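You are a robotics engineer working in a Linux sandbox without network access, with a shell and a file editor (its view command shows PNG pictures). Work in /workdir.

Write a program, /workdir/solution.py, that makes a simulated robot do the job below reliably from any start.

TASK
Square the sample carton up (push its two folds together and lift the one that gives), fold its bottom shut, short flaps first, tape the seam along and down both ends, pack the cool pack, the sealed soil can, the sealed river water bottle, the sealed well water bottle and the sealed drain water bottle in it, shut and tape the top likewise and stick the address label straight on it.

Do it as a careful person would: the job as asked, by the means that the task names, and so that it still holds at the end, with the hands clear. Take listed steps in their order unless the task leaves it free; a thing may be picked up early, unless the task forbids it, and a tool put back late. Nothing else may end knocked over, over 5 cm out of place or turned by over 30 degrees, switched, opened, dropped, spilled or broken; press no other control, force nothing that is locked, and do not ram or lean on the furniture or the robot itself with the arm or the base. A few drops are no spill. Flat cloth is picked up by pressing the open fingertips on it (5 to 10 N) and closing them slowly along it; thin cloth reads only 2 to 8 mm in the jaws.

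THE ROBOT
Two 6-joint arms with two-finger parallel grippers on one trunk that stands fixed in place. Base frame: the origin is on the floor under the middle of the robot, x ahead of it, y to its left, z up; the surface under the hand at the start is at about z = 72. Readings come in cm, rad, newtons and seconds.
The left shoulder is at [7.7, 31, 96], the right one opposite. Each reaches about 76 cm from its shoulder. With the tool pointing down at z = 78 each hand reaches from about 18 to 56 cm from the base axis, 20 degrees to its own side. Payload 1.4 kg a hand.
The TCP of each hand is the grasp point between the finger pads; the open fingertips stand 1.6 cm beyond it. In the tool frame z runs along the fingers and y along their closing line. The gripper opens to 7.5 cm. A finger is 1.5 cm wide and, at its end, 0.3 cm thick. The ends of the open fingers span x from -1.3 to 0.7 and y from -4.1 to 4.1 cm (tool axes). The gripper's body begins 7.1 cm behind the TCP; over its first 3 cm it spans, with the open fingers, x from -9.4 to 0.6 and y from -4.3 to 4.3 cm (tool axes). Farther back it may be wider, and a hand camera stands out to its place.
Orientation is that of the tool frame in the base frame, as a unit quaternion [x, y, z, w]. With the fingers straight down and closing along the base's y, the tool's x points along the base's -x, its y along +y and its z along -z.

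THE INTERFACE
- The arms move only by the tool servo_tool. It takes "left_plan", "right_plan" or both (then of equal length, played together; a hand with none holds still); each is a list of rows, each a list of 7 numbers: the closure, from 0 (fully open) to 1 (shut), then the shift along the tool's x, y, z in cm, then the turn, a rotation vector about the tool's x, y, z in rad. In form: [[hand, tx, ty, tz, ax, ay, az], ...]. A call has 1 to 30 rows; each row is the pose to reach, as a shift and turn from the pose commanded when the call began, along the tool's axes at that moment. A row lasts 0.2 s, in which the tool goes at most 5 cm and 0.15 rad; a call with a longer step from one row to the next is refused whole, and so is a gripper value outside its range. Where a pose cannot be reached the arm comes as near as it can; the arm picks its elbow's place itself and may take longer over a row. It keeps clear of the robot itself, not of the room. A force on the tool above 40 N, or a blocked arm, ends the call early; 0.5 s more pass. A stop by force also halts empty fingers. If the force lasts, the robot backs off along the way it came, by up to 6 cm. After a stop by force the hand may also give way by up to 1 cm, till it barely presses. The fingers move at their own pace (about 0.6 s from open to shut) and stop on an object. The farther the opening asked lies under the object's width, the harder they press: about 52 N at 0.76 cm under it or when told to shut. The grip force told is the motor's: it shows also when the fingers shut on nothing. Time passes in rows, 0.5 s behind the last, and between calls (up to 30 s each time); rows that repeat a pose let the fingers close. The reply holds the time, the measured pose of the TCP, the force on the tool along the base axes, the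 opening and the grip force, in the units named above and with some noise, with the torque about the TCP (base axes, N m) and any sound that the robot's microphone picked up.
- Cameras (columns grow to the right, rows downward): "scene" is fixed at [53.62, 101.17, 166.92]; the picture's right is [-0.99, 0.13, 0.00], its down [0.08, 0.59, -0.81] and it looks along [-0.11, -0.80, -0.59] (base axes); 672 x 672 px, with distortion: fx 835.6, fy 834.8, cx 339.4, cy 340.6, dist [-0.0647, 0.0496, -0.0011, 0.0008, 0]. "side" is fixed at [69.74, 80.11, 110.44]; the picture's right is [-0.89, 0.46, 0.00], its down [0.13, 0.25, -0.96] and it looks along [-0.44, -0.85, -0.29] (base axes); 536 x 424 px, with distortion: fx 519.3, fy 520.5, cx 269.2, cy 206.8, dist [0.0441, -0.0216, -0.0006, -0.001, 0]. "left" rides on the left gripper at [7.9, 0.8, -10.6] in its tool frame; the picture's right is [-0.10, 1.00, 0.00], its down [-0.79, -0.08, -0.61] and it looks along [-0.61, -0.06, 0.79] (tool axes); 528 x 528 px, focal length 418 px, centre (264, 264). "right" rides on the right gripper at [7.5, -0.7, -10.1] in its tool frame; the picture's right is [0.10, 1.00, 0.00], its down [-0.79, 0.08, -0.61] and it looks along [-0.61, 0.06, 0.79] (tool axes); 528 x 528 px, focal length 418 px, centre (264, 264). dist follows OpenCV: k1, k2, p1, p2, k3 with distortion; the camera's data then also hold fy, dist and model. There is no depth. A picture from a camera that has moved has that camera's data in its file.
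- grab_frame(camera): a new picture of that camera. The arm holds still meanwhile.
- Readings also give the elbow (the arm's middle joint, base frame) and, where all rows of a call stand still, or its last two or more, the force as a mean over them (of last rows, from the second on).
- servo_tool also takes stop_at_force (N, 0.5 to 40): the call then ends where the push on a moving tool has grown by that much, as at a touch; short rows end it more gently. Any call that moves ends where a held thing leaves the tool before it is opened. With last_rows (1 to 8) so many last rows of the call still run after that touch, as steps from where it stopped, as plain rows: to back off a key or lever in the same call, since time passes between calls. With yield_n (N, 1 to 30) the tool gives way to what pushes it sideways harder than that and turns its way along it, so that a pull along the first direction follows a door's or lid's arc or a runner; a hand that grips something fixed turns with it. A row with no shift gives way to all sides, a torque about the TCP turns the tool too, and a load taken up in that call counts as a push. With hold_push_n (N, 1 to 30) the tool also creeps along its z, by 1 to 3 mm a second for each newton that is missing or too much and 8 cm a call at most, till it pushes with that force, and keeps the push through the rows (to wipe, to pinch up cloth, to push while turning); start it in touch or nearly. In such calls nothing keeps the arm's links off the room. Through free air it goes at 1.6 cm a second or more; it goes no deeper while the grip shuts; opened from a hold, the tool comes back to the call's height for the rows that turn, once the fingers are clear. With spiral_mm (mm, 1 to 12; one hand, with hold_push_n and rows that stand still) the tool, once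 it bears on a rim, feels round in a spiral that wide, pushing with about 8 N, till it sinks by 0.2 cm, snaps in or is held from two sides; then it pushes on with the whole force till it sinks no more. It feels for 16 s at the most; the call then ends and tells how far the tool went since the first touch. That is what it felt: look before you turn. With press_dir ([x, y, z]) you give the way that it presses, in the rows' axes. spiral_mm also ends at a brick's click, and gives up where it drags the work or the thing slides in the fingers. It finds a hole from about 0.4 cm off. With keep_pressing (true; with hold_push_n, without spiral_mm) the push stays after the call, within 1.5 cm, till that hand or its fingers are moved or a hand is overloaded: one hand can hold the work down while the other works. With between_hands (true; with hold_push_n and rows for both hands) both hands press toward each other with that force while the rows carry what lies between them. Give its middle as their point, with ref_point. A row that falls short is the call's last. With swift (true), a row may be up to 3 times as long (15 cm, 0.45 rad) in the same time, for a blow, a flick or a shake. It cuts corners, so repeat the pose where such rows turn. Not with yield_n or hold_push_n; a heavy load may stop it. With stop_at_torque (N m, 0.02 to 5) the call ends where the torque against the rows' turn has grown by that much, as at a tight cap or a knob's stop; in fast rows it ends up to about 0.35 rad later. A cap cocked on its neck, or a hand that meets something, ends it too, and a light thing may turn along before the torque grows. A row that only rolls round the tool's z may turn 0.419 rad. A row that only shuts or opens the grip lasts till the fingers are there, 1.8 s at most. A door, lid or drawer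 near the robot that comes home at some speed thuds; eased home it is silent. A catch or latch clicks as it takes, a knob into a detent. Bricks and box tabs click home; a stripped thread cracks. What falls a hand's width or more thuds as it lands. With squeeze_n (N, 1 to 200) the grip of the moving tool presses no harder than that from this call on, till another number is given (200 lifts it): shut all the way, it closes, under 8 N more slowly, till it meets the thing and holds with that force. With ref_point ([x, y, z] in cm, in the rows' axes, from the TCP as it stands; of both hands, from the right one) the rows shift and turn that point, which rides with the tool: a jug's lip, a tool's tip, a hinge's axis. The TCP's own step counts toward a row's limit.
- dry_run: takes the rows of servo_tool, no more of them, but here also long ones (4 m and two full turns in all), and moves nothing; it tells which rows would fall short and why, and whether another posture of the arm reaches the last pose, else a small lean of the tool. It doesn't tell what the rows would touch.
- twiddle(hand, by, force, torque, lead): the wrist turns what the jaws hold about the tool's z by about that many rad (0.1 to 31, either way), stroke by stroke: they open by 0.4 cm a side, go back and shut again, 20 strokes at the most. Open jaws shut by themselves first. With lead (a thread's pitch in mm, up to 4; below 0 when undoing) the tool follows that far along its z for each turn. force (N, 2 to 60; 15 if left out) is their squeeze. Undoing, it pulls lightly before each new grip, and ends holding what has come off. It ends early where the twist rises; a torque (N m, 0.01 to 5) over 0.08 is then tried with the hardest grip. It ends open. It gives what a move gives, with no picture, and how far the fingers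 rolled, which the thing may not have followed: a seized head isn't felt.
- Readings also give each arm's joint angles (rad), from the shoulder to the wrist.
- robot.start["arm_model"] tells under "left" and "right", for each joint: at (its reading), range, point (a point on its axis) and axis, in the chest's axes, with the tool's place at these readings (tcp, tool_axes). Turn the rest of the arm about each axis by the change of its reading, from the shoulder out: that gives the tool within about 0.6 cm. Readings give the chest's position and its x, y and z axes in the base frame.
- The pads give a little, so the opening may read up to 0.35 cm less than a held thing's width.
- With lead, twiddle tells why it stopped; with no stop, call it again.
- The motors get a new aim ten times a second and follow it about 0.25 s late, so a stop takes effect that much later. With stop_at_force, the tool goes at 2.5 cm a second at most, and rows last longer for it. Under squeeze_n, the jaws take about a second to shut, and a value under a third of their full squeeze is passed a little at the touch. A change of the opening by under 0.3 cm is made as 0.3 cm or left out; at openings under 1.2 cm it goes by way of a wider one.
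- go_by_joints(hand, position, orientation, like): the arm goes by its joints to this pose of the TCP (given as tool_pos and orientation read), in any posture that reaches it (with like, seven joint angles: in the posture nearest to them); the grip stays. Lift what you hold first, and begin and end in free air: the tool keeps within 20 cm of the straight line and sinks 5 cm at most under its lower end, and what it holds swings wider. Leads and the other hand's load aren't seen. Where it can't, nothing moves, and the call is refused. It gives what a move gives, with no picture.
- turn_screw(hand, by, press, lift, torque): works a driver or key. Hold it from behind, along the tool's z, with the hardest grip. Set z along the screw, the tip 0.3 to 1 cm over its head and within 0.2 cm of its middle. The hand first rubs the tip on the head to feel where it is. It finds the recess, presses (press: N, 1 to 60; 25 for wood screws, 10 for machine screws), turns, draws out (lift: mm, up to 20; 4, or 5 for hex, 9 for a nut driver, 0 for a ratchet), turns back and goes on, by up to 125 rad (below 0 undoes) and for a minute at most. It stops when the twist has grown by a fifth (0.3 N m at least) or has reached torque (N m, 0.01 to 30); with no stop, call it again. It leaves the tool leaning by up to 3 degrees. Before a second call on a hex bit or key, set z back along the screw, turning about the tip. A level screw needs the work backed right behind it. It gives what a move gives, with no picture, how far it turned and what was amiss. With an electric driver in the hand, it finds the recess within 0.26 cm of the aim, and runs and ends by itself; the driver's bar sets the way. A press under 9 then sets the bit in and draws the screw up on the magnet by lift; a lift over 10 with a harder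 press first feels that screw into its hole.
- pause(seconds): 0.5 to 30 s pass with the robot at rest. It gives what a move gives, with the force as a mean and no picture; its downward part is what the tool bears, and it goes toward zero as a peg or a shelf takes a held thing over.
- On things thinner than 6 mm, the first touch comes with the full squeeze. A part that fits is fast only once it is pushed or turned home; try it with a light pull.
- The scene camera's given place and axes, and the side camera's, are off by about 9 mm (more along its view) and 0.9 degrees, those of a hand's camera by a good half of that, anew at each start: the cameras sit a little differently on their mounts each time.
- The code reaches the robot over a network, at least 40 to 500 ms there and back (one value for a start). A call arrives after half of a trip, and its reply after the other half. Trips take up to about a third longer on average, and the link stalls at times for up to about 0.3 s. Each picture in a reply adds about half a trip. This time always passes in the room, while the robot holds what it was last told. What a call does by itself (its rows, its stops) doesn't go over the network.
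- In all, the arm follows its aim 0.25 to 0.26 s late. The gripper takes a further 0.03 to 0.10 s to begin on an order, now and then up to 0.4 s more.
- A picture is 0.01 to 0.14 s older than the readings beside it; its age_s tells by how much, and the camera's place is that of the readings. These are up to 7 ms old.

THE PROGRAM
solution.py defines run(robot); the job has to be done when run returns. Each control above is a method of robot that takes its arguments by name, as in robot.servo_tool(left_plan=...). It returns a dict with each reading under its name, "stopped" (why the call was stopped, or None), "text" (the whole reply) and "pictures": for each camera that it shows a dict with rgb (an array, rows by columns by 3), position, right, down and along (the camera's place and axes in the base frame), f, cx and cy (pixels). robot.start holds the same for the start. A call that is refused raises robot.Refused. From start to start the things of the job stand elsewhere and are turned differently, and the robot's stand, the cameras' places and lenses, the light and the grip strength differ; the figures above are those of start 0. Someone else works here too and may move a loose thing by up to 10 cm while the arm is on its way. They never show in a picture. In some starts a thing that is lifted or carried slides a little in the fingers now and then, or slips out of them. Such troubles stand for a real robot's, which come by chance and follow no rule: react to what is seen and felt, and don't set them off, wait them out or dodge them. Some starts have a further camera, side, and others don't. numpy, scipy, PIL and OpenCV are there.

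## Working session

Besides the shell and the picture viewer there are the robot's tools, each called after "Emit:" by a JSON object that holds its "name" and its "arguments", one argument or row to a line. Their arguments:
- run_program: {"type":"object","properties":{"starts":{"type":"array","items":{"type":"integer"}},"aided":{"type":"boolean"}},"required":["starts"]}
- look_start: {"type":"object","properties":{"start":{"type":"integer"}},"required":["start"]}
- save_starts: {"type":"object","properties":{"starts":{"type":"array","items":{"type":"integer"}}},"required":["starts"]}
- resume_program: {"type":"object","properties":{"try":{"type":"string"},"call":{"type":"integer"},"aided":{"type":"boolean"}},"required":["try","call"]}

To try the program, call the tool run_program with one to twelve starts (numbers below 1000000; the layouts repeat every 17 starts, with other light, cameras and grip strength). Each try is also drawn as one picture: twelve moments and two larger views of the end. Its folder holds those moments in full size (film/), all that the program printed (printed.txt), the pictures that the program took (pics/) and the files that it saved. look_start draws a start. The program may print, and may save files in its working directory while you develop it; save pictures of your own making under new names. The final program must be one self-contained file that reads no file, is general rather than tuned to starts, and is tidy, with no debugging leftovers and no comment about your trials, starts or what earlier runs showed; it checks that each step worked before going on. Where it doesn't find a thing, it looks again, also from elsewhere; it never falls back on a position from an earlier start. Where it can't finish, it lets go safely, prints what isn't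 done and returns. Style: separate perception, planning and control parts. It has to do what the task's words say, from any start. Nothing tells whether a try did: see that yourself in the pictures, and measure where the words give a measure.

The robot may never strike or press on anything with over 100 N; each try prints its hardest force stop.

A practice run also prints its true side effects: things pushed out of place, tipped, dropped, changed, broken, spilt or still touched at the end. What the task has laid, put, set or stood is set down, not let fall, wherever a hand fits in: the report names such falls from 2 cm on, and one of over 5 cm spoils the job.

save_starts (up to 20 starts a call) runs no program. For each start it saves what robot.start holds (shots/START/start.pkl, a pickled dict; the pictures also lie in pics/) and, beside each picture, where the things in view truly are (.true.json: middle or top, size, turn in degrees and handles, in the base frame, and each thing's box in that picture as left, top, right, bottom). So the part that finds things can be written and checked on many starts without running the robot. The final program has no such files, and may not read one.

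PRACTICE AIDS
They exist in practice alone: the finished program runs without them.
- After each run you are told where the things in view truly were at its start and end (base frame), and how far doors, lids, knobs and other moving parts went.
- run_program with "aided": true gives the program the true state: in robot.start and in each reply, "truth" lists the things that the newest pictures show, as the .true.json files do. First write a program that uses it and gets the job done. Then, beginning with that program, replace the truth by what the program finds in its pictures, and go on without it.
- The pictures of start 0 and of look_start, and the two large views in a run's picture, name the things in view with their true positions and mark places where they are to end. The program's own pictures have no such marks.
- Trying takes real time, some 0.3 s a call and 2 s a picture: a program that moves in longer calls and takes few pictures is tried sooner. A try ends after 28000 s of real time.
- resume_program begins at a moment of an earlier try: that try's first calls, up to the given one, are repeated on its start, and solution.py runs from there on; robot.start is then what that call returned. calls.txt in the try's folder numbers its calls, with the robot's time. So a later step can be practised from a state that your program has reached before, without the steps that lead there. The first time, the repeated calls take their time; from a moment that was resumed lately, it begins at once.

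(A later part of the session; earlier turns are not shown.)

```bash
cd /workdir; cat src/l_erect.py src/z_job.py
```

```text
AJAR = 28                                # a tube that is sheared flatter than this can't be stood up


class Erector(Packer):
    """From the flat carton to the square tube, standing bottom up."""

    def style(self, motion, subject, **conditions):
        """The best style for a motion among the things as they stand."""
        solids = self.world.solids(self.world.carton)
        (style,), (room,) = motion.rate(self.arms[motion.hand], subject, solids, **conditions)
        if room < -1:
            raise Setback('no room for the hand')
        return style

    def way(self, motion, subject, **conditions):
        return motion.way(subject, *self.style(motion, subject, **conditions))

    def slide_flat(self, goal):
        """Slide the flat carton to a place under a fingertip of each hand."""
        hands, world, flat = self.hands, self.world, self.world.carton
        for _ in range(5):
            if flat.place.moved(8).distance(goal.moved(8)) < 1.2 and abs(wrap(flat.place.yaw - goal.yaw)) < 4:
                return
            path, ways = slide_path(world, goal), None
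            for count in (9, 5) if path else ():
                ways = ways or plan_slide(world, self.arms, path[:count], world.solids(flat))
            if not ways:
                raise Setback('no way to slide the carton')
            self.approach(**{hand: way[0].raised(5) for hand, way in ways.items()})
            self.confirm(flat, *HANDS)
            hands.move(**{hand: way[0].raised(1.2) for hand, way in ways.items()})
            hands.move(CREEP, ramp=0.7, **{hand: [way[0], way[0].pushing(-4 * Z)] for hand, way in ways.items()})
            hands.move(1.2, **{hand: [b.pushing(2.2 * unit(b.pos - a.pos + 1e-6) - 4 * Z) for a, b in zip(way, way[1:])]
                               for hand, way in ways.items()})
            hands.move(**{hand: [way[-1], way[-1].raised(7)] for hand, way in ways.items()})
            flat.place = path[len(ways[LEFT]) - 1]
            self.find(flat)

    def pop_open(self, flat, start):
        """Press the right fold against the left fingertip and lift it. Returns the carton's place if it gave.

        Only a push near the seam between the two layers opens the carton; a lower one clamps it shut.
        """
        hands = self.hands
        hands.skim(RIGHT, start, -8 * flat.u)
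        touch = Target.tip(hands.pose(RIGHT).point(), start.rot)
        flat, lifted = flat.moved(flat.local(touch.point())[0] - 0.2 - FLAT_ENDS[1]), touch.raised(2.5)
        hands.move(0.5, right=[touch.pushing(-3 * flat.u), lifted.pushing(-5 * flat.u)])
        if hands.lag(RIGHT) @ flat.u > -1.2:
            hands.move(0.6, right=[lifted.pushing(-16 * flat.u), prising(flat, 22, start.rot),
                                           prising(flat, 38, start.rot)])
            if norm(hands.pose(RIGHT).point() - flat.at(FLAT_ENDS[0])) < 38.1:
                return flat
            hands.move(0.6, right=[lifted.pushing(-3 * flat.u), touch.pushing(-3 * flat.u)])
        else:
            hands.move(0.6, right=lifted.shifted(2 * flat.u))
        hands.move(0.6, right=touch.shifted(2 * flat.u + 0.5 * Z))
        return None

    def prise_flat(self, stop, lift):
        """Set a fingertip on the table beyond each fold and make the right fold give. Returns the carton's place."""
        hands, flat = self.hands, self.world.flat.place
        self.approach(left=stop[0], right=lift[0])
        self.confirm(self.world.flat, *HANDS)
        hands.move(1.0, left=stop[1].raised(1.3), right=lift[1].raised(1.3))
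        hands.move(CREEP, left=stop[1].raised(-0.6), right=lift[1].raised(-0.6))
        floor, rot = hands.pose(RIGHT).point()[2], lift[0].rot
        hands.move(CREEP, left=stop[1].shifted(hands.lag(LEFT) - 0.9 * Z), right=lift[1].raised(floor - TABLE_Z + 1.2))
        for height in (0.84, 0.98, 0.7, 0.9, 0.6):
            opened = self.pop_open(flat, Target.tip([*hands.targets[RIGHT].point()[:2], floor + height], rot))
            if opened:
                return opened
        raise Setback('the fold does not give')

    def reach_folds(self, stop, rot):
        """Set a fingertip at each fold of a tube that is only ajar."""
        hands, tube = self.hands, self.world.carton
        self.approach(left=stop[0], right=Target.tip(fold_arc(tube.place, tube.shear, 19) + 3 * Z, rot, 0))
        self.confirm_box(*HANDS)
        hands.move(1.0, left=stop[1].raised(1.3), right=Target.tip(fold_arc(tube.place, tube.shear, 18), rot))
        hands.move(CREEP, left=stop[1].raised(-0.9), right=prising(tube.place, tube.shear, rot).slack())

    def square_up(self):
        """Push the carton's folds together and lift the right one, till the tube stays open."""
        hands, carton = self.hands, self.world.carton
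        stop, lift = self.way(STOP_FOLD, carton.place), self.way(LIFT_FOLD, carton.place)
        rot = lift[0].rot
        if carton is self.world.flat:
            place, reached = self.prise_flat(stop, lift), 38
        else:
            place, reached = carton.place, carton.shear
            self.reach_folds(stop, rot)
        self.world.carton = Box(place, TUBE_SHEAR, lying=True)
        hands.move(1.0, right=[prising(place, angle, rot) for angle in np.linspace(reached + 12, 110, 5)])
        back = [(angle, 15.9) for angle in range(100, 49, -10)] + [(42, 17.5), (40, 21)]
        hands.move(1.0, right=[Target.tip(fold_arc(place, *stop), rot) for stop in back])
        hands.move(left=[stop[1].raised(2), stop[0].raised(8).shifted(-3 * place.u)],
                   right=Target.tip(fold_arc(place, 45, 27), rot))

    def open_carton(self):
        world = self.world
        if world.carton is world.flat:
            self.slide_flat(self.flat_place)
        if world.carton is world.flat or world.carton.lying and world.carton.shear < AJAR:
            self.square_up()
            if self.find_box(15, 3).shear < AJAR:
                raise Setback('the carton has closed again')

    def stand_up(self):
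        """Stand the lying tube on its top flaps at the work place."""
        self.open_carton()
        lying = self.world.carton
        if lying.lying:
            room, hand, style, standing = plan_raising(self.arms, lying, self.holding_place(), self.world.solids(lying))
            if room < -1:
                raise Setback('no room to stand the carton up')
            self.raise_by_flap(hand, standing, *style)
            if self.find_box(15, 8, or_else=[lying]).lying:
                raise Setback('the carton does not stand')

    def raise_by_flap(self, hand, standing, dip, skew, roll):
        """Lift the lying carton by its uppermost flap, carry it to its place and set it down on end."""
        hands, lying = self.hands, self.world.carton
        fork = fork_flap(lying, dip, skew, roll)
        self.approach(**{hand: fork[0]})
        self.confirm_box(hand)
        hands.move(1.2, **{hand: fork[1:]})
        hands.grip(hand, 0)
        if hands.gap(hand) < 0.12:
            raise Setback('the flap is not in the fingers')
        self.world.carton = standing
        hands.move(1.5, 5, **{hand: carry_tube(lying, standing, skew, roll)})
        hands.grip(hand, 2.0)
        upright = raised_flap(lying_like(standing), 88, 72, skew, roll).opened(3.5)
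        hands.move(1.0, **{hand: [upright, upright.raised(FORK_DEPTH + 3)]})

    def holding_place(self):
        return plan_holding(self.world, self.arms, self.work)[0]

    def hold_square(self):
        """Pinch both short flaps and pull the tube square."""
        hands, box, place = self.hands, self.world.carton, self.holding_place()
        self.approach(**{hand: pinch_end(box, hand).opened(5).backed(PINCH_HOVER) for hand in HANDS})
        self.confirm_box(*HANDS)
        hands.move(1.2, **{hand: pinch_end(box, hand).opened(5) for hand in HANDS})
        hands.move(rest=4, **{hand: pinch_end(box, hand) for hand in HANDS})
        if min(map(hands.gap, HANDS)) < 0.12:
            raise Setback('a short flap is not in the fingers')
        stages = [box.at(box.place.toward(place, 0.5), (box.shear + 90) / 2), box.at(place, 90),
                  box.at(place.moved(yaw=-8), 100), box.at(place, 92)]
        hands.move(1.2, 5, **{hand: [pinch_end(stage, hand) for stage in stages] for hand in HANDS})
        lag = sum(map(hands.lag, HANDS)) / 2
        self.world.carton = box.at(place.moved(v=0.7 * lag @ place.v), 90)


class Job(Labeller):
    """The whole job. Each step goes by what was last seen, so that it can be begun again after a setback."""

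    TRIES = 4

    def __init__(self, robot):
        super().__init__(robot)
        self.flat_place, self.zone, self.steps_done = None, NO_SPHERES, 0

    def steps(self):
        return [('find everything on the table', self.survey),
                ('make room', self.make_room),
                ('square the carton up', self.open_carton),
                ('stand it up', self.stand_up),
                ('fold the short bottom flaps', self.fold_shorts),
                ('fold the long bottom flaps', self.fold_longs),
                ('tape the bottom', self.seal),
                ('turn the box over', self.turn_over),
                ('pack the samples', self.fill_box),
                ('fold the short top flaps', self.fold_shorts),
                ('fold the long top flaps', self.fold_longs),
                ('tape the top', self.seal),
                ('take the label', self.take_label),
                ('stick the label on', self.stick_label),
                ('put the tape gun back', self.return_gun)]

    def make_room(self):
        """Lay the gun ready, choose where to work and clear that space."""
        self.stage_gun()
        self.flat_place, self.work, self.zone = plan_layout(self.world, self.arms)
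        self.clear(self.zone)
        self.park(*HANDS)

    def fill_box(self):
        self.zone = NO_SPHERES
        self.pack()

    def let_go(self):
        """Come out of whatever the hands were doing, lay the gun down if it is held, and park."""
        hands = self.hands
        with suppress(Setback):
            hands.relax(*HANDS)
        if hands.loads[RIGHT].weight > 1 and hands.gap(RIGHT) < 1:
            hands.loads[RIGHT] = Load()
        for hand in (RIGHT, LEFT):
            self.withdraw(hand)
        self.park(LEFT)
        if hands.loads[RIGHT].weight == HELD_GUN.weight:
            self.lay_gun()
        self.park(RIGHT)

    def take_step(self, name, step):
        """Returns whether the step has worked, at once or after setbacks."""
        before = self.world.carton
        for attempt in range(self.TRIES):
            try:
                if attempt:
                    self.let_go()
                if attempt and self.steps_done:
                    self.find_carton(before)
                if self.steps_done > 1:
                    self.check_things()
                    self.clear(self.zone)
                before = self.world.carton if self.world.carton is self.world.flat else self.world.carton.at()
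                step()
                return True
            except Setback as setback:
                print(f'Setback while trying to {name}: {setback}')
        return False

    def run(self):
        for name, step in self.steps()[self.steps_done:]:
            if not self.take_step(name, step):
                break
            self.steps_done += 1
        with suppress(Setback):
            self.let_go()
        left = [name for name, _ in self.steps()[self.steps_done:]]
        print('Not done: ' + '; '.join(left) if left else 'The carton is packed, taped and labelled.')


def run(robot):
    Job(robot).run()
```

```bash
cd /workdir; sleep 45; cat tmp/p4a.txt | sed 's/np.float64//g; s/np.int64//g'; cat dev/todo.py; cat dev/devrun.py; ls dev; cat dev/summ dev/lq
```

```text
0 t2 gun 12 [-2.3 -3.3 22.5] 2.7 3.0 t8 35 39 1.3 W [ 42. -16. -60.] H [ 35.9 -14.9 -84. ] 2.4 F [ 40. -16. -63.] sq [((52, -20), 1.8), ((52, 42), 1.8)] up 1.5 ('right', (60, 0, 90)) -84.0 slide (30,) 2
1 t1 gun 13 [-3.4 -4.9 30. ] 1.3 2.7 t5 8 24 0.5 W [ 42. -16. -60.] H [ 35.9 -14.9 -84. ] 2.4 F [ 41.5 -16.  -51. ] sq [((46, -35), 0.8), ((60, 68), 0.8)] up 1.4 ('right', (35, 25, 90)) -84.0 slide (21,) 4
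2 t2 gun 12 [-2.3 -3.3 30. ] 2.8 3.6 t7 24 39 0.9 W [ 42. -16. -60.] H [ 35.9 -14.9 -84. ] 1.7 F [ 40. -16. -99.] sq [((52, 30), 3.2), ((52, 42), 3.4)] up 2.1 ('right', (60, 0, -90)) -84.0 slide (28,) 2
3 t1 gun 13 [-3.4 -4.9 30. ] 1.3 2.7 t1 9 3 0.3 W [ 42. -20. -60.] H [ 34.2 -19.  -92. ] 0.4 F [  40.   -2. -111.] sq [((52, 30), 3.2), ((52, 0), 2.4)] up 1.5 ('right', (60, 25, -90)) -92.0 slide (26,) 4
4 t1 gun 13 [-3.4 -4.9 37.5] 1.3 2.3 t7 29 41 1.3 W [ 42. -16. -60.] H [ 35.9 -14.9 -84. ] 2.4 F [  43.  -14. -111.] sq [((52, 30), 3.2), ((52, 42), 3.2)] up 2.7 ('right', (35, 0, -90)) -84.0 slide (30,) 3
5 t1 gun 13 [-3.4 -4.9 30. ] 1.3 2.7 t5 24 38 0.9 W [ 42. -18. -60.] H [ 34.2 -17.  -92. ] 3.4 F [ 40. -12. -69.] sq [((52, 0), 2.4), ((52, 42), 1.7)] up 1.5 ('right', (60, 25, 90)) -92.0 slide (24,) 3
6 t1 gun 12 [  7.7  -3.  -60. ] 2.8 2.4 t5 22 38 1.3 W [ 42. -16. -60.] H [ 35.9 -14.9 -84. ] 1.7 F [  40.  -12. -105.] sq [((52, 30), 3.2), ((52, 15), 2.8)] up 3.0 ('right', (60, 0, -90)) -84.0 slide (28,) 1
7 t1 gun 0 [ -0.2 -10.2  30. ] 5.8 3.1 t1 20 7 1.0 W [ 42. -10. -60.] H [ 37.5  -8.6 -76. ] 4.0 F [  41.5    0.  -105. ] sq [((52, 30), 3.2), ((52, 42), 2.9)] up 3.0 ('left', (60, -25, 90)) -76.0 slide (30,) 1
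8 t2 gun 12 [-2.3 -3.3 22.5] 2.7 3.0 t5 34 39 0.5 W [ 42. -16. -60.] H [ 35.9 -14.9 -84. ] 2.4 F [  38.5   -6.  -105. ] sq [((52, 30), 3.2), ((52, 0), 2.4)] up 2.1 ('right', (60, 0, -90)) -84.0 slide (30,) 2
from devrun import *
STOP=None
def things(j): print('   off',*[f'{t.name[:5]}{off(t)}' for t in j.world.things() if isinstance(t,Thing) and norm(np.nan_to_num(off(t))*[1,1,.2])>1.3])
_step,_fb,_find,_let=Job.take_step,Worker.find_box,Worker.find,Job.let_go
def take_step(j,name,step):
    S.watch=2<=j.steps_done<=11 and j.steps_done!=8; t=time.process_time()
    ok=_step(j,name,step)
    if j.steps_done==0: print({k[:5]:np.round(v,2).tolist() for k,v in j.scores.items()},j.residual)
    if j.steps_done==1 and ok: print('F',j.flat_place.moved(8).numbers,'W',j.work.numbers,'gun',j.world.gun.place.numbers,j.world.gun_home.numbers)
    if j.steps_done==12: print(j.hold,j.scores.get('peeled'))
    if j.steps_done==13: snap(); print(S.truth['address label'],j.world.carton.numbers)
    things(j); j.steps_done+=ok; checkpoint(f'{j.steps_done} {name} {"" if ok else "FAILED"} cpu={time.process_time()-t:.0f}'); j.steps_done-=ok
    if j.steps_done+1==STOP: raise Done
    return ok
def find_box(j,*a,**k):
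    try: return _fb(j,*a,**k)
    finally:
        try: boxerr()
        except Exception as e: print('   box ?',e)
def find(j,t,*a,**k):
    try: return _find(j,t,*a,**k)
    finally: print('   find',t.name,t.place.numbers,'err',off(t),np.round(j.scores.get(t.name,0),2).tolist())
def let_go(j): snap(); return _let(j)
Job.take_step,Worker.find_box,Worker.find,Job.let_go=take_step,find_box,find,let_go
def main(j):
    w=j.world
    if os.path.exists('/workdir/dev/once.py'): exec(open('/workdir/dev/once.py').read(),{**globals(),'j':j,'w':w,'hands':j.hands})
    j.run()
"""dev harness: logging, checkpoints, truth. dev/todo.py: RESUME=(try,call) or None; main(job)"""
import sys,os,glob,pickle,shutil,traceback,time
import sol
from sol import *
np.set_printoptions(precision=1,suppress=True,linewidth=200)
class Done(BaseException): pass
class S: n=0; truth={}; last={}; job=None; free=[]; pics=False; watch=False; shown={}; at=np.zeros(5)
short=lambda n:n.replace('sample ','').replace('sealed ','').replace('red ','').replace('carton leaflet','leaflet')
def note(r):
    if 'truth' in r: S.last={short(x['name']):x for x in r['truth']}; S.truth.update(S.last)
f=lambda v,n=1:','.join(f'{x:.{n}f}' for x in v)
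def where():
    fr=[x for x in traceback.extract_stack() if x.filename.endswith(('sol.py','todo.py')) and x.name not in ('call','send','play','move','follow','grip','take','relax','settle','travel','main','<lambda>')]
    return f'{fr[-1].name}:{fr[-1].lineno}' if fr else 'todo'
_call,_send=Hands.call,Hands.send
def call(s,name,**k):
    S.n+=1; r=_call(s,name,**k); note(r); S.reply=r
    if name=='grab_frame' and S.pics: print(f'#{S.n} pic',k['camera'],where())
    return r
def send(s,rows,opt):
    err=''
    try: _send(s,rows,opt)
    except Stopped as e: err='STOP '+str(e)[:90]; raise
    finally:
        out=[]
        for h,(_,_,g) in rows[-1].items():
            p=s.pose(h); out.append(f"{h[0].upper()} {f(g.point(),0)} e{f(p.point()-g.point())} a{np.degrees(norm(to_rotvec(p.rot@g.rot.T))):.0f} g{s.gap(h):.1f}"+(f' F{f(g.wrench[:3],0)}' if g.wrench.any() else ''))
            if not g.wrench.any() and not s.loads[h].weight and not err: S.free.append((h,s.arms[h].solve(*s.command[h])[0],s.read_joints(h),s.drag[h].copy(),where()))
            if h==RIGHT and s.loads[h].weight>3 and isinstance(S.job.world.carton,Box): b=S.job.world.carton; out.append('roller '+f(b.place.local(p.point(HELD_ROLLER))-b.top*Z)+roller_truth(b))
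        x=[l[:110] for l in S.reply['text'].split('\n') if not l.startswith(('t:','stops so far','stopped in','left_','right_','chest','left joints allow','right joints allow'))]
        print(f'#{S.n}',where(),' | '.join(out),err,*x)
        if S.watch and 'carton' in S.last: flaps(True)
Hands.call,Hands.send=call,send
_take=Packer.take_item
def take_item(s,c): print('carry',c.item.name,c.hand,c.dip,c.shift,round(c.pick_head),c.foot,c.set_head,round(c.merit,1),c.final); return _take(s,c)
Packer.take_item=take_item
mark=lambda r:[r['t']/20,*r['left_tool_pos'],*r['right_tool_pos'],*r['left_orientation'],*r['right_orientation']]
def lookup(r):
    best=(9e9,)
    for p in sorted(glob.glob('/workdir/runs/*/state/index.txt')):
        for l in open(p):
            n,*m=map(float,l.split()); d=norm(np.array(m)-mark(r))
            if d<best[0]+.002: best=d,p.replace('index.txt',f'{int(n)}.pkl'),int(n)
    print('resume',best); return best[1:]
def checkpoint(tag=''):
    os.makedirs('state',exist_ok=True); h=S.job.hands; r,h.robot=h.robot,None; h.reading={k:v for k,v in h.reading.items() if k!='pictures'}
    pickle.dump((S.job.__dict__,S.truth,S.last),open(f'state/{S.n}.pkl','wb')); h.robot=r
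    open('state/index.txt','a').write(' '.join(map(str,[S.n,*mark(h.reading)]))+'\n'); print(f'== checkpoint {S.n} {tag} t={h.reading["t"]:.0f}')
def snap(cam='scene'): S.job.hands.call('grab_frame',camera=cam)
def say(*a): print(*a); print(*a,file=S.out)
def off(thing):
    x=S.truth.get(thing.name)
    if x is None or thing.place is None: return np.full(3,np.nan)
    d=thing.place.numbers-[*x['centre'][:2],x['yaw']]; return np.r_[d[:2],wrap(d[2],thing.period) if thing.period else 0]
def flaps(news=False):
    c=S.truth['carton']; s=f"   T {c['centre']} yaw {c['yaw']:.0f} tilt {c['tilt']}{'' if 'carton' in S.last else ' (old)'} |"
    for k,x in sorted(S.last.items()):
        if 'now' in x and k.startswith('carton'):
            w=k.split()[1:]; key=w[0][0].upper()+w[1][0]
            if not news or abs(S.shown.get(key,0)-x['now'])>1.5: s+=' '+key+f"={x['now']:.0f}"; S.shown[key]=x['now']
    now=np.r_[c['centre'],c['yaw']/4,c['tilt']/4]
    if not news or not s.endswith('|') or norm(now-S.at)>.35: print(s); S.at=now
def run(robot):
    for n in ('todo','sol'): shutil.copy(f'/workdir/dev/{n}.py',f'{n}_copy.py')
    S.out=sys.stdout; sys.stdout=open('log.txt','w',buffering=1)
    import todo
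    try:
        cls=getattr(sol,'Job',Worker)
        if robot.start.get('t',1)>0.01:
            p,n=lookup(robot.start); d,S.truth,S.last=pickle.load(open(p,'rb'))
            S.job=cls.__new__(cls); S.job.__dict__.update(d); S.job.hands.robot=robot; S.n=n
        else: S.job=cls(robot); note(robot.start)
        todo.main(S.job)
    except Done: pass
    except Exception:
        say('ABORT',''.join(traceback.format_exception(*sys.exc_info())[-3:])[-600:])
        try: snap()
        except Exception: pass
    finally:
        checkpoint('end'); pickle.dump(S.free,open('free.pkl','wb')); sys.stdout=S.out
def true_box(box):
    T=S.truth; c={k:np.array(T['carton'+k]['centre']) if 'carton'+k in S.last else None for k in ('',' back wall',' left wall',' right wall')}
    f,b,l,r=c.values(); yaw=T['carton']['yaw']
    if box.lying:
        sh=[x['now'] for k,x in S.last.items() if k in('carton left wall','carton right wall')]
        return np.array([*T['carton']['centre'][:2],yaw,sh[0] if sh else np.nan,0,0,0,0])
    mid=(f+b)/2 if f is not None and b is not None else (l+r)/2 if l is not None and r is not None else np.full(3,np.nan)
    yaw=box.place.yaw+wrap(yaw-box.place.yaw,180); sh=[x['now'] for k,x in S.last.items() if k in('carton left wall','carton right wall')]
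    s=(bearing(b-f)-yaw)%180 if f is not None and b is not None else np.nan
    end='bottom' if box.on_flaps else 'top'; names=('right','back','left','front') if box.on_flaps else ('right','front','left','back')
    return np.array([*mid[:2],yaw,s]+[S.last.get(f'carton {n} {end} flap',{}).get('now',np.nan) for n in names])
def boxerr(tag=''):
    b=S.job.world.carton; t=true_box(b); print('   box',tag,b.numbers,'err',b.numbers-t,S.job.scores.get('box'))

def roller_truth(b): return ''
__pycache__
arm.py
base.py
build
col.py
crop.py
ctl.py
devrun.py
dry.py
dups.py
ed.py
exp.py
fold.py
gun.py
kin.py
lg
lq
mont.py
resume.txt
sol.py
stub.py
summ
todo.py
todo_main.py
#!/bin/bash
# summary of runs: checkpoints, setbacks, aborts
for d in /workdir/runs/$1*; do echo "--- $(basename $d): $(grep '^== ' $d/log.txt | awk '{printf "%s@%s ", $4, $3}')"; grep -h "Setback\|Trying\|ABORT\|Error\|MOVED\|Not done\|labelled\|thud\|FAILED" $d/log.txt | cut -c1-${2:-150}; done
#!/bin/bash
# quiet log: hide uneventful single-hand moves
grep -v "^#[^|]*e-\?0\.[0-9],-\?0\.[0-9],-\?0\.[0-9] a[0-3] g[0-9.]* $" /workdir/runs/$1/log.txt | cut -c1-${3:-190} | tail -${2:-100}
```

```bash
cd /workdir; cat src/j_worker.py src/m_fold.py
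```

```text
# =====================================================================================================
# The job
# =====================================================================================================

OVERVIEWS = {LEFT: [((35, 42, 124), (45, 42)), ((42, 25, 124), (58, 18)), ((36, 14, 124), (38, -2))],
             RIGHT: [((20, -60, 117), (12, -54)), ((38, -38, 124), (45, -40)), ((34, -18, 122), (32, -18))]}


class Worker:
    """The robot with its senses and its map of the table: travelling, looking and finding."""

    def __init__(self, robot):
        self.hands = Hands(robot)
        self.eyes = Eyes(self.hands)
        self.world = World()
        self.arms = self.hands.arms
        self.work = None                        # where the box is worked on
        self.scores = {}

    # ---- travelling

    def travel(self, hand, goal, gap=None, without=()):
        """Take a hand round all obstacles to a target or a posture."""
        hands, arm, exact = self.hands, self.arms[hand], isinstance(goal, Target)
        if exact:
            gap = goal.gap
            goal, leeway = arm.solve(goal.pos, goal.rot)
            if leeway < 0:
                raise Setback('a pose is out of reach')
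        now = hands.targets[hand]
        gap = now.gap if gap is None else gap
        solids, other, widest = self.world.solids(*without), hands.spheres(OTHER[hand]), max(gap, hands.gap(hand))
        route = plan_route(arm, arm.solve(now.pos, now.rot)[0], goal,
                           lambda q: room_left(arm, q, widest, solids, other=other, held=hands.loads[hand].spheres))
        hands.follow(hand, route, gap, 0.6 if hands.loads[hand].weight else 1.0)
        if exact:
            hands.settle(hand)

    def park(self, *hands):
        for hand in hands:
            if np.abs(self.hands.joints(hand) - PARKED).max() > 0.1:
                self.travel(hand, PARKED)

    def approach(self, **targets):
        """Bring hands to their targets; an arm that stands in the way is parked first."""
        for hand, target in targets.items():
            arm = self.arms[hand]
            there = arm.spheres(arm.solve(target.pos, target.rot)[0], target.gap)
            if separation(there, WIDE_RADII, *self.hands.spheres(OTHER[hand])) < (8 if hand in list(targets)[:1] else 1):
                self.park(OTHER[hand])
            self.travel(hand, target)

    def withdraw(self, hand):
        """Open a pinch and draw the hand back from whatever it touches; a load is only lifted clear."""
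        hands, arm, loaded = self.hands, self.arms[hand], self.hands.loads[hand].weight
        if not loaded:
            hands.grip(hand, min(FULL_GAP, max(hands.targets[hand].gap, hands.gap(hand) + 1.6)))
        solids = self.world.solids(*[self.world.gun] * (loaded > 1), *self.world.items * (loaded > 0))
        for back, up in ((0 if loaded else 4.5, 0), (0, 6), (0, 6), (0, 6)):
            if room_left(arm, hands.joints(hand), hands.gap(hand), solids, held=hands.loads[hand].spheres) > 2.5:
                return
            goal = hands.targets[hand].backed(back).raised(up)
            if ease(arm, goal.pos[None], goal.rot[None], goal.gap, [], other=hands.spheres(OTHER[hand]))[0] > -1:
                with suppress(Setback):
                    hands.move(1.0, **{hand: goal})

    # ---- looking

    def overview(self, hand, eye, spot):
        """The easiest posture that puts a hand's camera at `eye`, looking at a spot on the table."""
        arm, (offset, tilt) = self.arms[hand], self.eyes.mount(hand)
        line = np.array([*spot, TABLE_Z]) - eye
        rot = aim(bearing(line), np.degrees(np.arcsin(-unit(line)[2])), np.arange(0, 360, 10)) @ spin(0, -0.1) @ tilt.T
        pos = eye - rot @ offset
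        q = arm.solve(pos, rot)[0]
        return q[(np.minimum(ease(arm, pos, rot, FULL_GAP, []), 4) - 0.3 * np.abs(q[:, 5])).argmax()]

    def look_at(self, hand, points, distances=(25, 38), without=(), unlike=()):
        """A picture from a viewpoint that shows as many of the points as may be, away from earlier ones."""
        arm, points = self.arms[hand], np.atleast_2d(points)
        q, seen, eyes = sample_views(arm, self.eyes.mount(hand), points.mean(0, keepdims=True), distances,
                                     self.world.solids(), self.hands.spheres(OTHER[hand]), 1500)
        if not len(q):
            return None
        x, y, _ = np.moveaxis(image_points(arm, self.eyes.mount(hand), q, points), -1, 0)
        seen = (np.abs(x) < 0.6) & (y > -0.6) & (y < np.where(np.abs(x) < 0.2, 0.3, -0.1))
        seen &= in_sight(eyes, points, self.world.solids(*without))
        score = (4 * seen.mean(1) + unit(eyes - points.mean(0))[:, 2]
                 - norm((q - self.hands.joints(hand)) * JOINT_SWEEP) / 80)
        for picture in unlike:
            score -= np.maximum(0, 1 - norm(eyes - picture.pos) / 20)
        self.travel(hand, q[score.argmax()], FULL_GAP)
        return self.eyes.take(hand)

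    # ---- the first survey

    def survey(self):
        """Calibrate arms and cameras, and map the table."""
        world, pictures = self.world, []
        for views in zip(OVERVIEWS[LEFT], OVERVIEWS[RIGHT]):
            for hand, view in zip(HANDS, views):
                self.hands.follow(hand, [self.hands.joints(hand), self.overview(hand, *view)], FULL_GAP)
                pictures.append(self.eyes.take(hand))
        pictures.append(self.eyes.take('scene'))
        singles = [Survey([picture], (40, 0), 65) for picture in pictures]
        for bottle in world.bottles:
            bottle.place = consensus(bottle, singles)
        world.carton.place = Survey(pictures, (35, -5), 65).search(world.carton, np.arange(-195, -14, 6))[0]
        landmarks = [thing for thing in (world.carton, *world.bottles) if thing.place is not None]
        sightings = self.sight_all(landmarks, pictures)
        calibrate(self.eyes, pictures, sightings)
        self.map_table(pictures)
        spots = np.vstack([world.carton.place.world(cuboid(FLAT_ENDS, (-FLAT_SIDE, FLAT_SIDE), (2,)))]
                          + [bottle.place.at(0, 0, 8.5) for bottle in world.bottles if bottle.place is not None])
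        for hand in HANDS:
            self.park(OTHER[hand])
            for posture in calibration_views(self.arms[hand], self.eyes.mount(hand), spots, world.solids(),
                                             self.hands.spheres(OTHER[hand]), 6):
                self.travel(hand, posture)
                pictures.append(self.eyes.take(hand))
                sightings += self.sight_all(landmarks, pictures[-1:])
        self.park(RIGHT)
        pictures.append(self.eyes.take('scene'))
        self.residual = calibrate(self.eyes, pictures, sightings + self.sight_all(landmarks, pictures[-1:]))
        for hand in HANDS:
            self.hands.adopt(hand)
        for hand in (RIGHT, LEFT, None):
            doubtful = self.map_table(pictures)
            if not doubtful:
                return
            for thing in doubtful if hand else ():
                picture = self.look_at(hand, self.outline_points(thing), (30, 45), (thing,), pictures)
                pictures += [picture] if picture else []
                self.park(hand)
        raise Setback(f'the {doubtful[0].name} is not to be seen')

    @staticmethod
    def sight_all(things, pictures):
        sightings = [(thing, picture, sight(thing, picture)) for thing in things for picture in pictures]
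        return [sighting for sighting in sightings if sighting[2] is not None]

    def map_table(self, pictures):
        """Find the table and all things on it. Returns those that don't show clearly."""
        world, survey = self.world, Survey(pictures, (35, -5), 90)
        world.table = find_table(survey)
        facing = world.table.place.yaw - 90
        cells = np.dstack([survey.points, np.full(survey.points.shape[:2], TABLE_Z)])
        allowed = world.table.inset(cells) > 0
        turns = {world.leaflet: facing + np.arange(-12, 13, 4), world.carton: facing + np.arange(-90, 90, 5)}
        doubtful = []
        for thing in [world.leaflet, world.carton, world.feeder, world.gun, *world.bottles, *world.items[:2]]:
            place, score = survey.search(thing, turns.get(thing), allowed)
            thing.place, quality = measure(thing, place, pictures)
            self.scores[thing.name] = score, quality
            doubtful += [thing] * (not is_clear(score, quality))
            for solid in thing.solids():
                allowed &= solid.distance(cells) > 0
        return doubtful

    # ---- finding things again

    def search_near(self, thing, pictures, reach=15, turns=36):
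        """Where the pictures show a thing that may have been shifted a little, and how clearly."""
        survey = Survey(pictures, thing.place.origin, reach + thing.radius)
        cells = np.dstack([survey.points, np.full(survey.points.shape[:2], TABLE_Z)])
        allowed = norm(cells - thing.place.origin) < reach
        allowed &= clearance(cells[..., None, :] + Z / 2, 0.0, self.world.solids(thing, *self.world.items)) > 0
        return survey.search(thing, thing.place.yaw + np.arange(-turns, turns + 1, 4) if thing.period else None, allowed)

    def outline_points(self, thing):
        corners = np.vstack([solid.centre + (CORNERS * solid.half) @ solid.rot.T for solid in thing.solids()])
        return corners[corners[:, 2] > TABLE_Z + 0.5] + Z

    def views_of(self, thing, distances, hands=HANDS):
        """More and more pictures of a thing: yields all that were taken so far."""
        pictures = [self.eyes.take('scene')]
        for hand in sorted(hands, key=lambda hand: norm(self.arms[hand].base - thing.place.origin)) * 2:
            picture = self.look_at(hand, self.outline_points(thing), distances, (thing,), pictures)
            if picture:
                pictures.append(picture)
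                yield pictures

    def find(self, thing, hands=HANDS, turns=36):
        """Measure a thing anew, from more viewpoints as long as it doesn't show clearly."""
        for pictures in self.views_of(thing, (20 + thing.radius / 2, 32 + thing.radius / 2), hands):
            place, score = self.search_near(thing, pictures, turns=turns)
            place, quality = measure(thing, place, pictures)
            self.scores[thing.name] = score, quality
            if is_clear(score, quality):
                thing.place = place
                return
        raise Setback(f'the {thing.name} is not to be seen')

    def check_things(self):
        """A glance from the scene camera, to follow whatever has been moved."""
        world, pictures = self.world, [self.eyes.take('scene')]
        for thing in world.loose():
            points = thing.place.world(thing.pattern[0][0])
            shown = in_sight(pictures[0].pos[None], points, world.solids(thing))[0] & (pictures[0].classes_at(points) != HIDDEN)
            if shown.mean() > 0.8 and self.search_near(thing, pictures, 2, 4)[1] < 0.3:
                place, score = self.search_near(thing, pictures)
                print('MOVED', thing.name, score, place.numbers - thing.place.numbers)
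                if score > 0.5:
                    thing.place = place
                self.find(thing)

    def confirm(self, thing, *hands):
        """From where the hands wait: make sure that a thing is still in its place, and measure it once more."""
        pictures = [self.eyes.take(name) for name in ('scene', *hands)]
        (_, anywhere), (_, here) = self.search_near(thing, pictures, 12, 20), self.search_near(thing, pictures, 2, 4)
        self.scores[thing.name] = anywhere, here
        if anywhere > max(here + 0.15, 0.3):
            raise Setback(f'the {thing.name} is not where it was')
        return measure(thing, thing.place, pictures, 0.7)[0]

    def find_box(self, shear=6, flaps=10, hands=HANDS, or_else=()):
        """Measure the opened carton anew; its shear and its flaps may have changed by about so much."""
        world = self.world
        for pictures in self.views_of(world.carton, (36, 50), hands):
            box, quality = locate_box([world.carton, *or_else], pictures, [3, 3, 8, shear] + [flaps] * 4)
            self.scores['box'] = quality, len(pictures)
            if quality > 0.55:
                world.carton = box
                return box
        raise Setback('the carton is not to be seen as expected')

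    def find_carton(self, before):
        """Find the carton after a setback: it may be as it was before the step, as it was to be, or in between."""
        world = self.world
        guesses = [Box(state.place, 4, lying=True) if state is world.flat else state for state in (world.carton, before)]
        world.carton, *others = guesses + [box.at(shear=40) for box in guesses if box.shear < 10]
        box = self.find_box(15 if world.carton.on_flaps else 2, 3 if world.carton.lying else 15, or_else=others)
        if box.lying and box.shear < 9:
            world.carton, world.flat.place = world.flat, box.place
            self.find(world.flat)

    def confirm_box(self, *hands, flaps=0):
        """From where the hands wait: make sure that the carton is still in its place."""
        box = self.world.carton
        seen, _ = locate_box([box], [self.eyes.take(name) for name in ('scene', *hands)], [3, 3, 6, 0] + [flaps] * 4)
        self.scores['box'] = seen.numbers - box.numbers
        if seen.place.distance(box.place) > 1.8 or abs(seen.place.yaw - box.place.yaw) > 7:
            raise Setback('the carton is not where it was')
        return seen



def hold_force(box):
    """What keeps the flaps shut and the box in its place; a packed box helps with its weight."""
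    return 16.0 if box.on_flaps else 12.5


def crease_force(bent):
    """About what the fingertips need to bend a short flap so far from its rest."""
    return min(4.5, 0.16 * bent)


class Folder(Erector):
    """Folding the upper flaps shut, the short ones first."""

    SET = 0.53                           # the share of a fold that a crease keeps
    HALF_SHUT, BEGUN = 44, 16            # from these angles on a short and a long flap count as folded

    def bend(self, hand, steps, holder):
        """Push a flap through (target, way to push, expected force) steps while the other hand holds against it."""
        hands, extra = self.hands, 0.0
        for target, push, force in steps:
            force = np.clip(force + extra, 0, 7.5) * push
            hands.move(1.0, ramp=1.5, **{hand: target.pushing(force), OTHER[hand]: holder.pushing(force * [-0.8, -0.8, 0])})
            extra -= hands.lag(hand) @ push

    def start_left_flap(self):
        """Begin the left short flap out of the pinch; leaning in, it keeps the tube square."""
        hands, box = self.hands, self.world.carton
        holder = pinch_end(box, RIGHT)
        self.bend(LEFT, [(*in_fork(box, angle), crease_force(angle)) for angle in (10, 22, 34, 46, 58, 70)], holder)
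        hands.move(1.0, left=leave_fork(box), right=holder)
        box.angles[LEFT_END] = 70 * self.SET

    def back_up(self, hand):
        """Set the fingertips against an end wall."""
        box = self.world.carton
        way = self.way(BACK_WALL[hand], box, work=box.panels())
        self.travel(hand, way[0])
        self.hands.move(1.0, **{hand: way[1]})
        return way

    def fold_short(self, hand, holder):
        """Fold a short flap well beyond shut, so that it stays half shut."""
        hands, box, side = self.hands, self.world.carton, END[hand]
        style = self.style(FOLD_SHORT[hand], box, work=all_but_flap(box, side))
        rest, deepest = box.angles[side], 118 if box.on_flaps else 103

        def at(angle):
            return on_short_flap(box, hand, angle, *style)

        self.travel(hand, at(rest - 22)[0].raised(8))
        hands.move(**{hand: at(rest - 22)[0]})
        angles = np.linspace(rest + 8, deepest, 2 + int((deepest - rest) / 17))
        self.bend(hand, [(*at(angle), crease_force(angle - rest)) for angle in angles], holder)
        away = [at(angle)[0] for angle in (85, 55)]
        hands.move(1.2, ramp=1.5, **{hand: away + [away[-1].raised(8)], OTHER[hand]: holder})
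        box.angles[side] = deepest * self.SET

    def fold_backed(self, hand):
        way = self.back_up(OTHER[hand])
        self.fold_short(hand, way[1])
        self.hands.move(**{OTHER[hand]: way[0]})

    def fold_first_short(self):
        """Square the standing tube, fold its left flap and lead it by the right one to the work place."""
        self.hold_square()
        hands, box = self.hands, self.world.carton
        self.start_left_flap()
        self.fold_short(LEFT, pinch_end(box, RIGHT))
        self.world.carton = box.at(self.work)
        holder = pinch_end(self.world.carton, RIGHT)
        hands.move(0.8, 3, rest=2, right=[pinch_end(box.at(box.place.toward(self.work, 0.5)), RIGHT), holder])
        hands.grip(RIGHT, 3)
        hands.move(right=holder.opened(3).raised(7))

    def fold_shorts(self):
        """Fold each short flap that still stands."""
        world = self.world
        if world.carton.on_flaps and max(world.carton.angles[side] for side in END.values()) < 22:
            self.fold_first_short()
            self.find_box(6, 8)
        for hand in HANDS * 2:
            if world.carton.angles[END[hand]] < self.HALF_SHUT:
                self.fold_backed(hand)
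                self.find_box(4 if world.carton.on_flaps else 1, 10)
        if min(world.carton.angles[side] for side in END.values()) < self.HALF_SHUT:
            raise Setback('a short flap does not stay folded')

    def pinch_long(self, side):
        """Take a long flap by its left end. Returns the hand's target at any angle of that flap."""
        hands, box = self.hands, self.world.carton
        (dip,), rest = self.style(ROLL_LONG[side], box), box.angles[side]
        outside = on_long_flap(box, side, rest, dip, -3.5).opened(4.5)
        self.travel(LEFT, outside)
        hands.move(1.2, left=on_long_flap(box, side, rest, dip).opened(4.5))
        hands.grip(LEFT, 0)
        if hands.gap(LEFT) < 0.12:
            raise Setback('a long flap is not in the fingers')

        def at(angle, inward=2.5):
            moment = np.interp(angle - rest, (0, 15, 30), (0.1, 0.33, 0.38)) * np.cross(Z, heading(box.place.yaw + side))
            return on_long_flap(box, side, angle, dip, inward).pushing(-4 * Z, -moment)
        return at

    def finish_long(self, side, at, angles):
        """Roll a pinched long flap on through these angles, and let it go."""
        hands, rest = self.hands, angles[-1] * self.SET
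        hands.move(1.0, 4.5, rest=2, left=[at(angle) for angle in angles])
        hands.move(1.0, 5, ramp=1.5, left=at(rest + 3).slack())
        hands.grip(LEFT, 2.6)
        hands.move(1.2, left=at(rest + 3, -4).slack().opened(2.6))
        self.world.carton.angles[side] = rest

    def trap_shorts(self):
        """Hold both short flaps down and trap them under the far long flap."""
        hands, box = self.hands, self.world.carton
        above, down = self.way(SKI_ON, box)
        self.park(LEFT)
        self.travel(RIGHT, above)
        hands.move(1.0, ramp=1.2, rest=2, right=[down.raised(5), down.pushing(-7.5 * Z, at=SKI)])
        force = np.clip(7.5 + 2.5 * hands.lag(RIGHT, SKI)[2], 4, 13)
        hands.move(right=down.pushing(-force * Z, at=SKI))
        box.angles[LEFT_END] = box.angles[RIGHT_END] = 88
        at = self.pinch_long(FAR_SIDE)
        hands.move(1.0, 4.5, left=[at(angle) for angle in (15, 30, 46)])
        hands.move(1.2, right=[down.raised(4), above.raised(2)])
        self.finish_long(FAR_SIDE, at, (54, long_fold(box)))

    def fold_longs(self):
        """Fold both long flaps so far that they lean in over the short ones."""
        box = self.world.carton
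        if box.angles[FAR_SIDE] < self.BEGUN:
            self.fold_shorts()
            self.trap_shorts()
        if box.angles[NEAR_SIDE] < self.BEGUN:
            self.finish_long(NEAR_SIDE, self.pinch_long(NEAR_SIDE), (15, 30, 45, long_fold(box)))
        if min(self.find_box(2, 10).angles[side] for side in (FAR_SIDE, NEAR_SIDE)) < self.BEGUN:
            raise Setback('a long flap does not stay folded')

    def shut_longs(self):
        """Press both long flaps down; then the left hand alone holds them, a finger on each."""
        hands, box, sides = self.hands, self.world.carton, {LEFT: FAR_SIDE, RIGHT: NEAR_SIDE}
        styles = {hand: self.style(SHUT_LONG[hand], box) for hand in HANDS}

        def on(hand, angle, force=0.0):
            target, push = over_long_flap(box, sides[hand], angle, *styles[hand])
            return target.pushing(force * (push - OUTWARD[hand] * cos(angle) * box.place.u), at=finger(1, target.gap))

        rest = min(box.angles[side] for side in sides.values())
        stops = zip(rest + (89 - rest) * np.array([0.08, 0.38, 0.65, 0.84, 1]), (0.5, 2.5, 5, 6, 7))
        self.approach(**{hand: on(hand, max(18, rest - 25)).raised(5) for hand in HANDS})
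        self.confirm_box(*HANDS)
        hands.move(**{hand: on(hand, max(18, rest - 25)) for hand in HANDS})
        ways = zip(*([on(hand, *stop) for hand in HANDS] for stop in stops))
        hands.move(0.7 if rest < 70 else CREEP, **dict(zip(HANDS, map(list, ways))))
        hands.bear_down(LEFT, hold_force(box))
        hands.move(1.2, right=[on(RIGHT, 90), on(RIGHT, 90).backed(8)])
        box.angles = dict.fromkeys(SIDES, 90.0)
```

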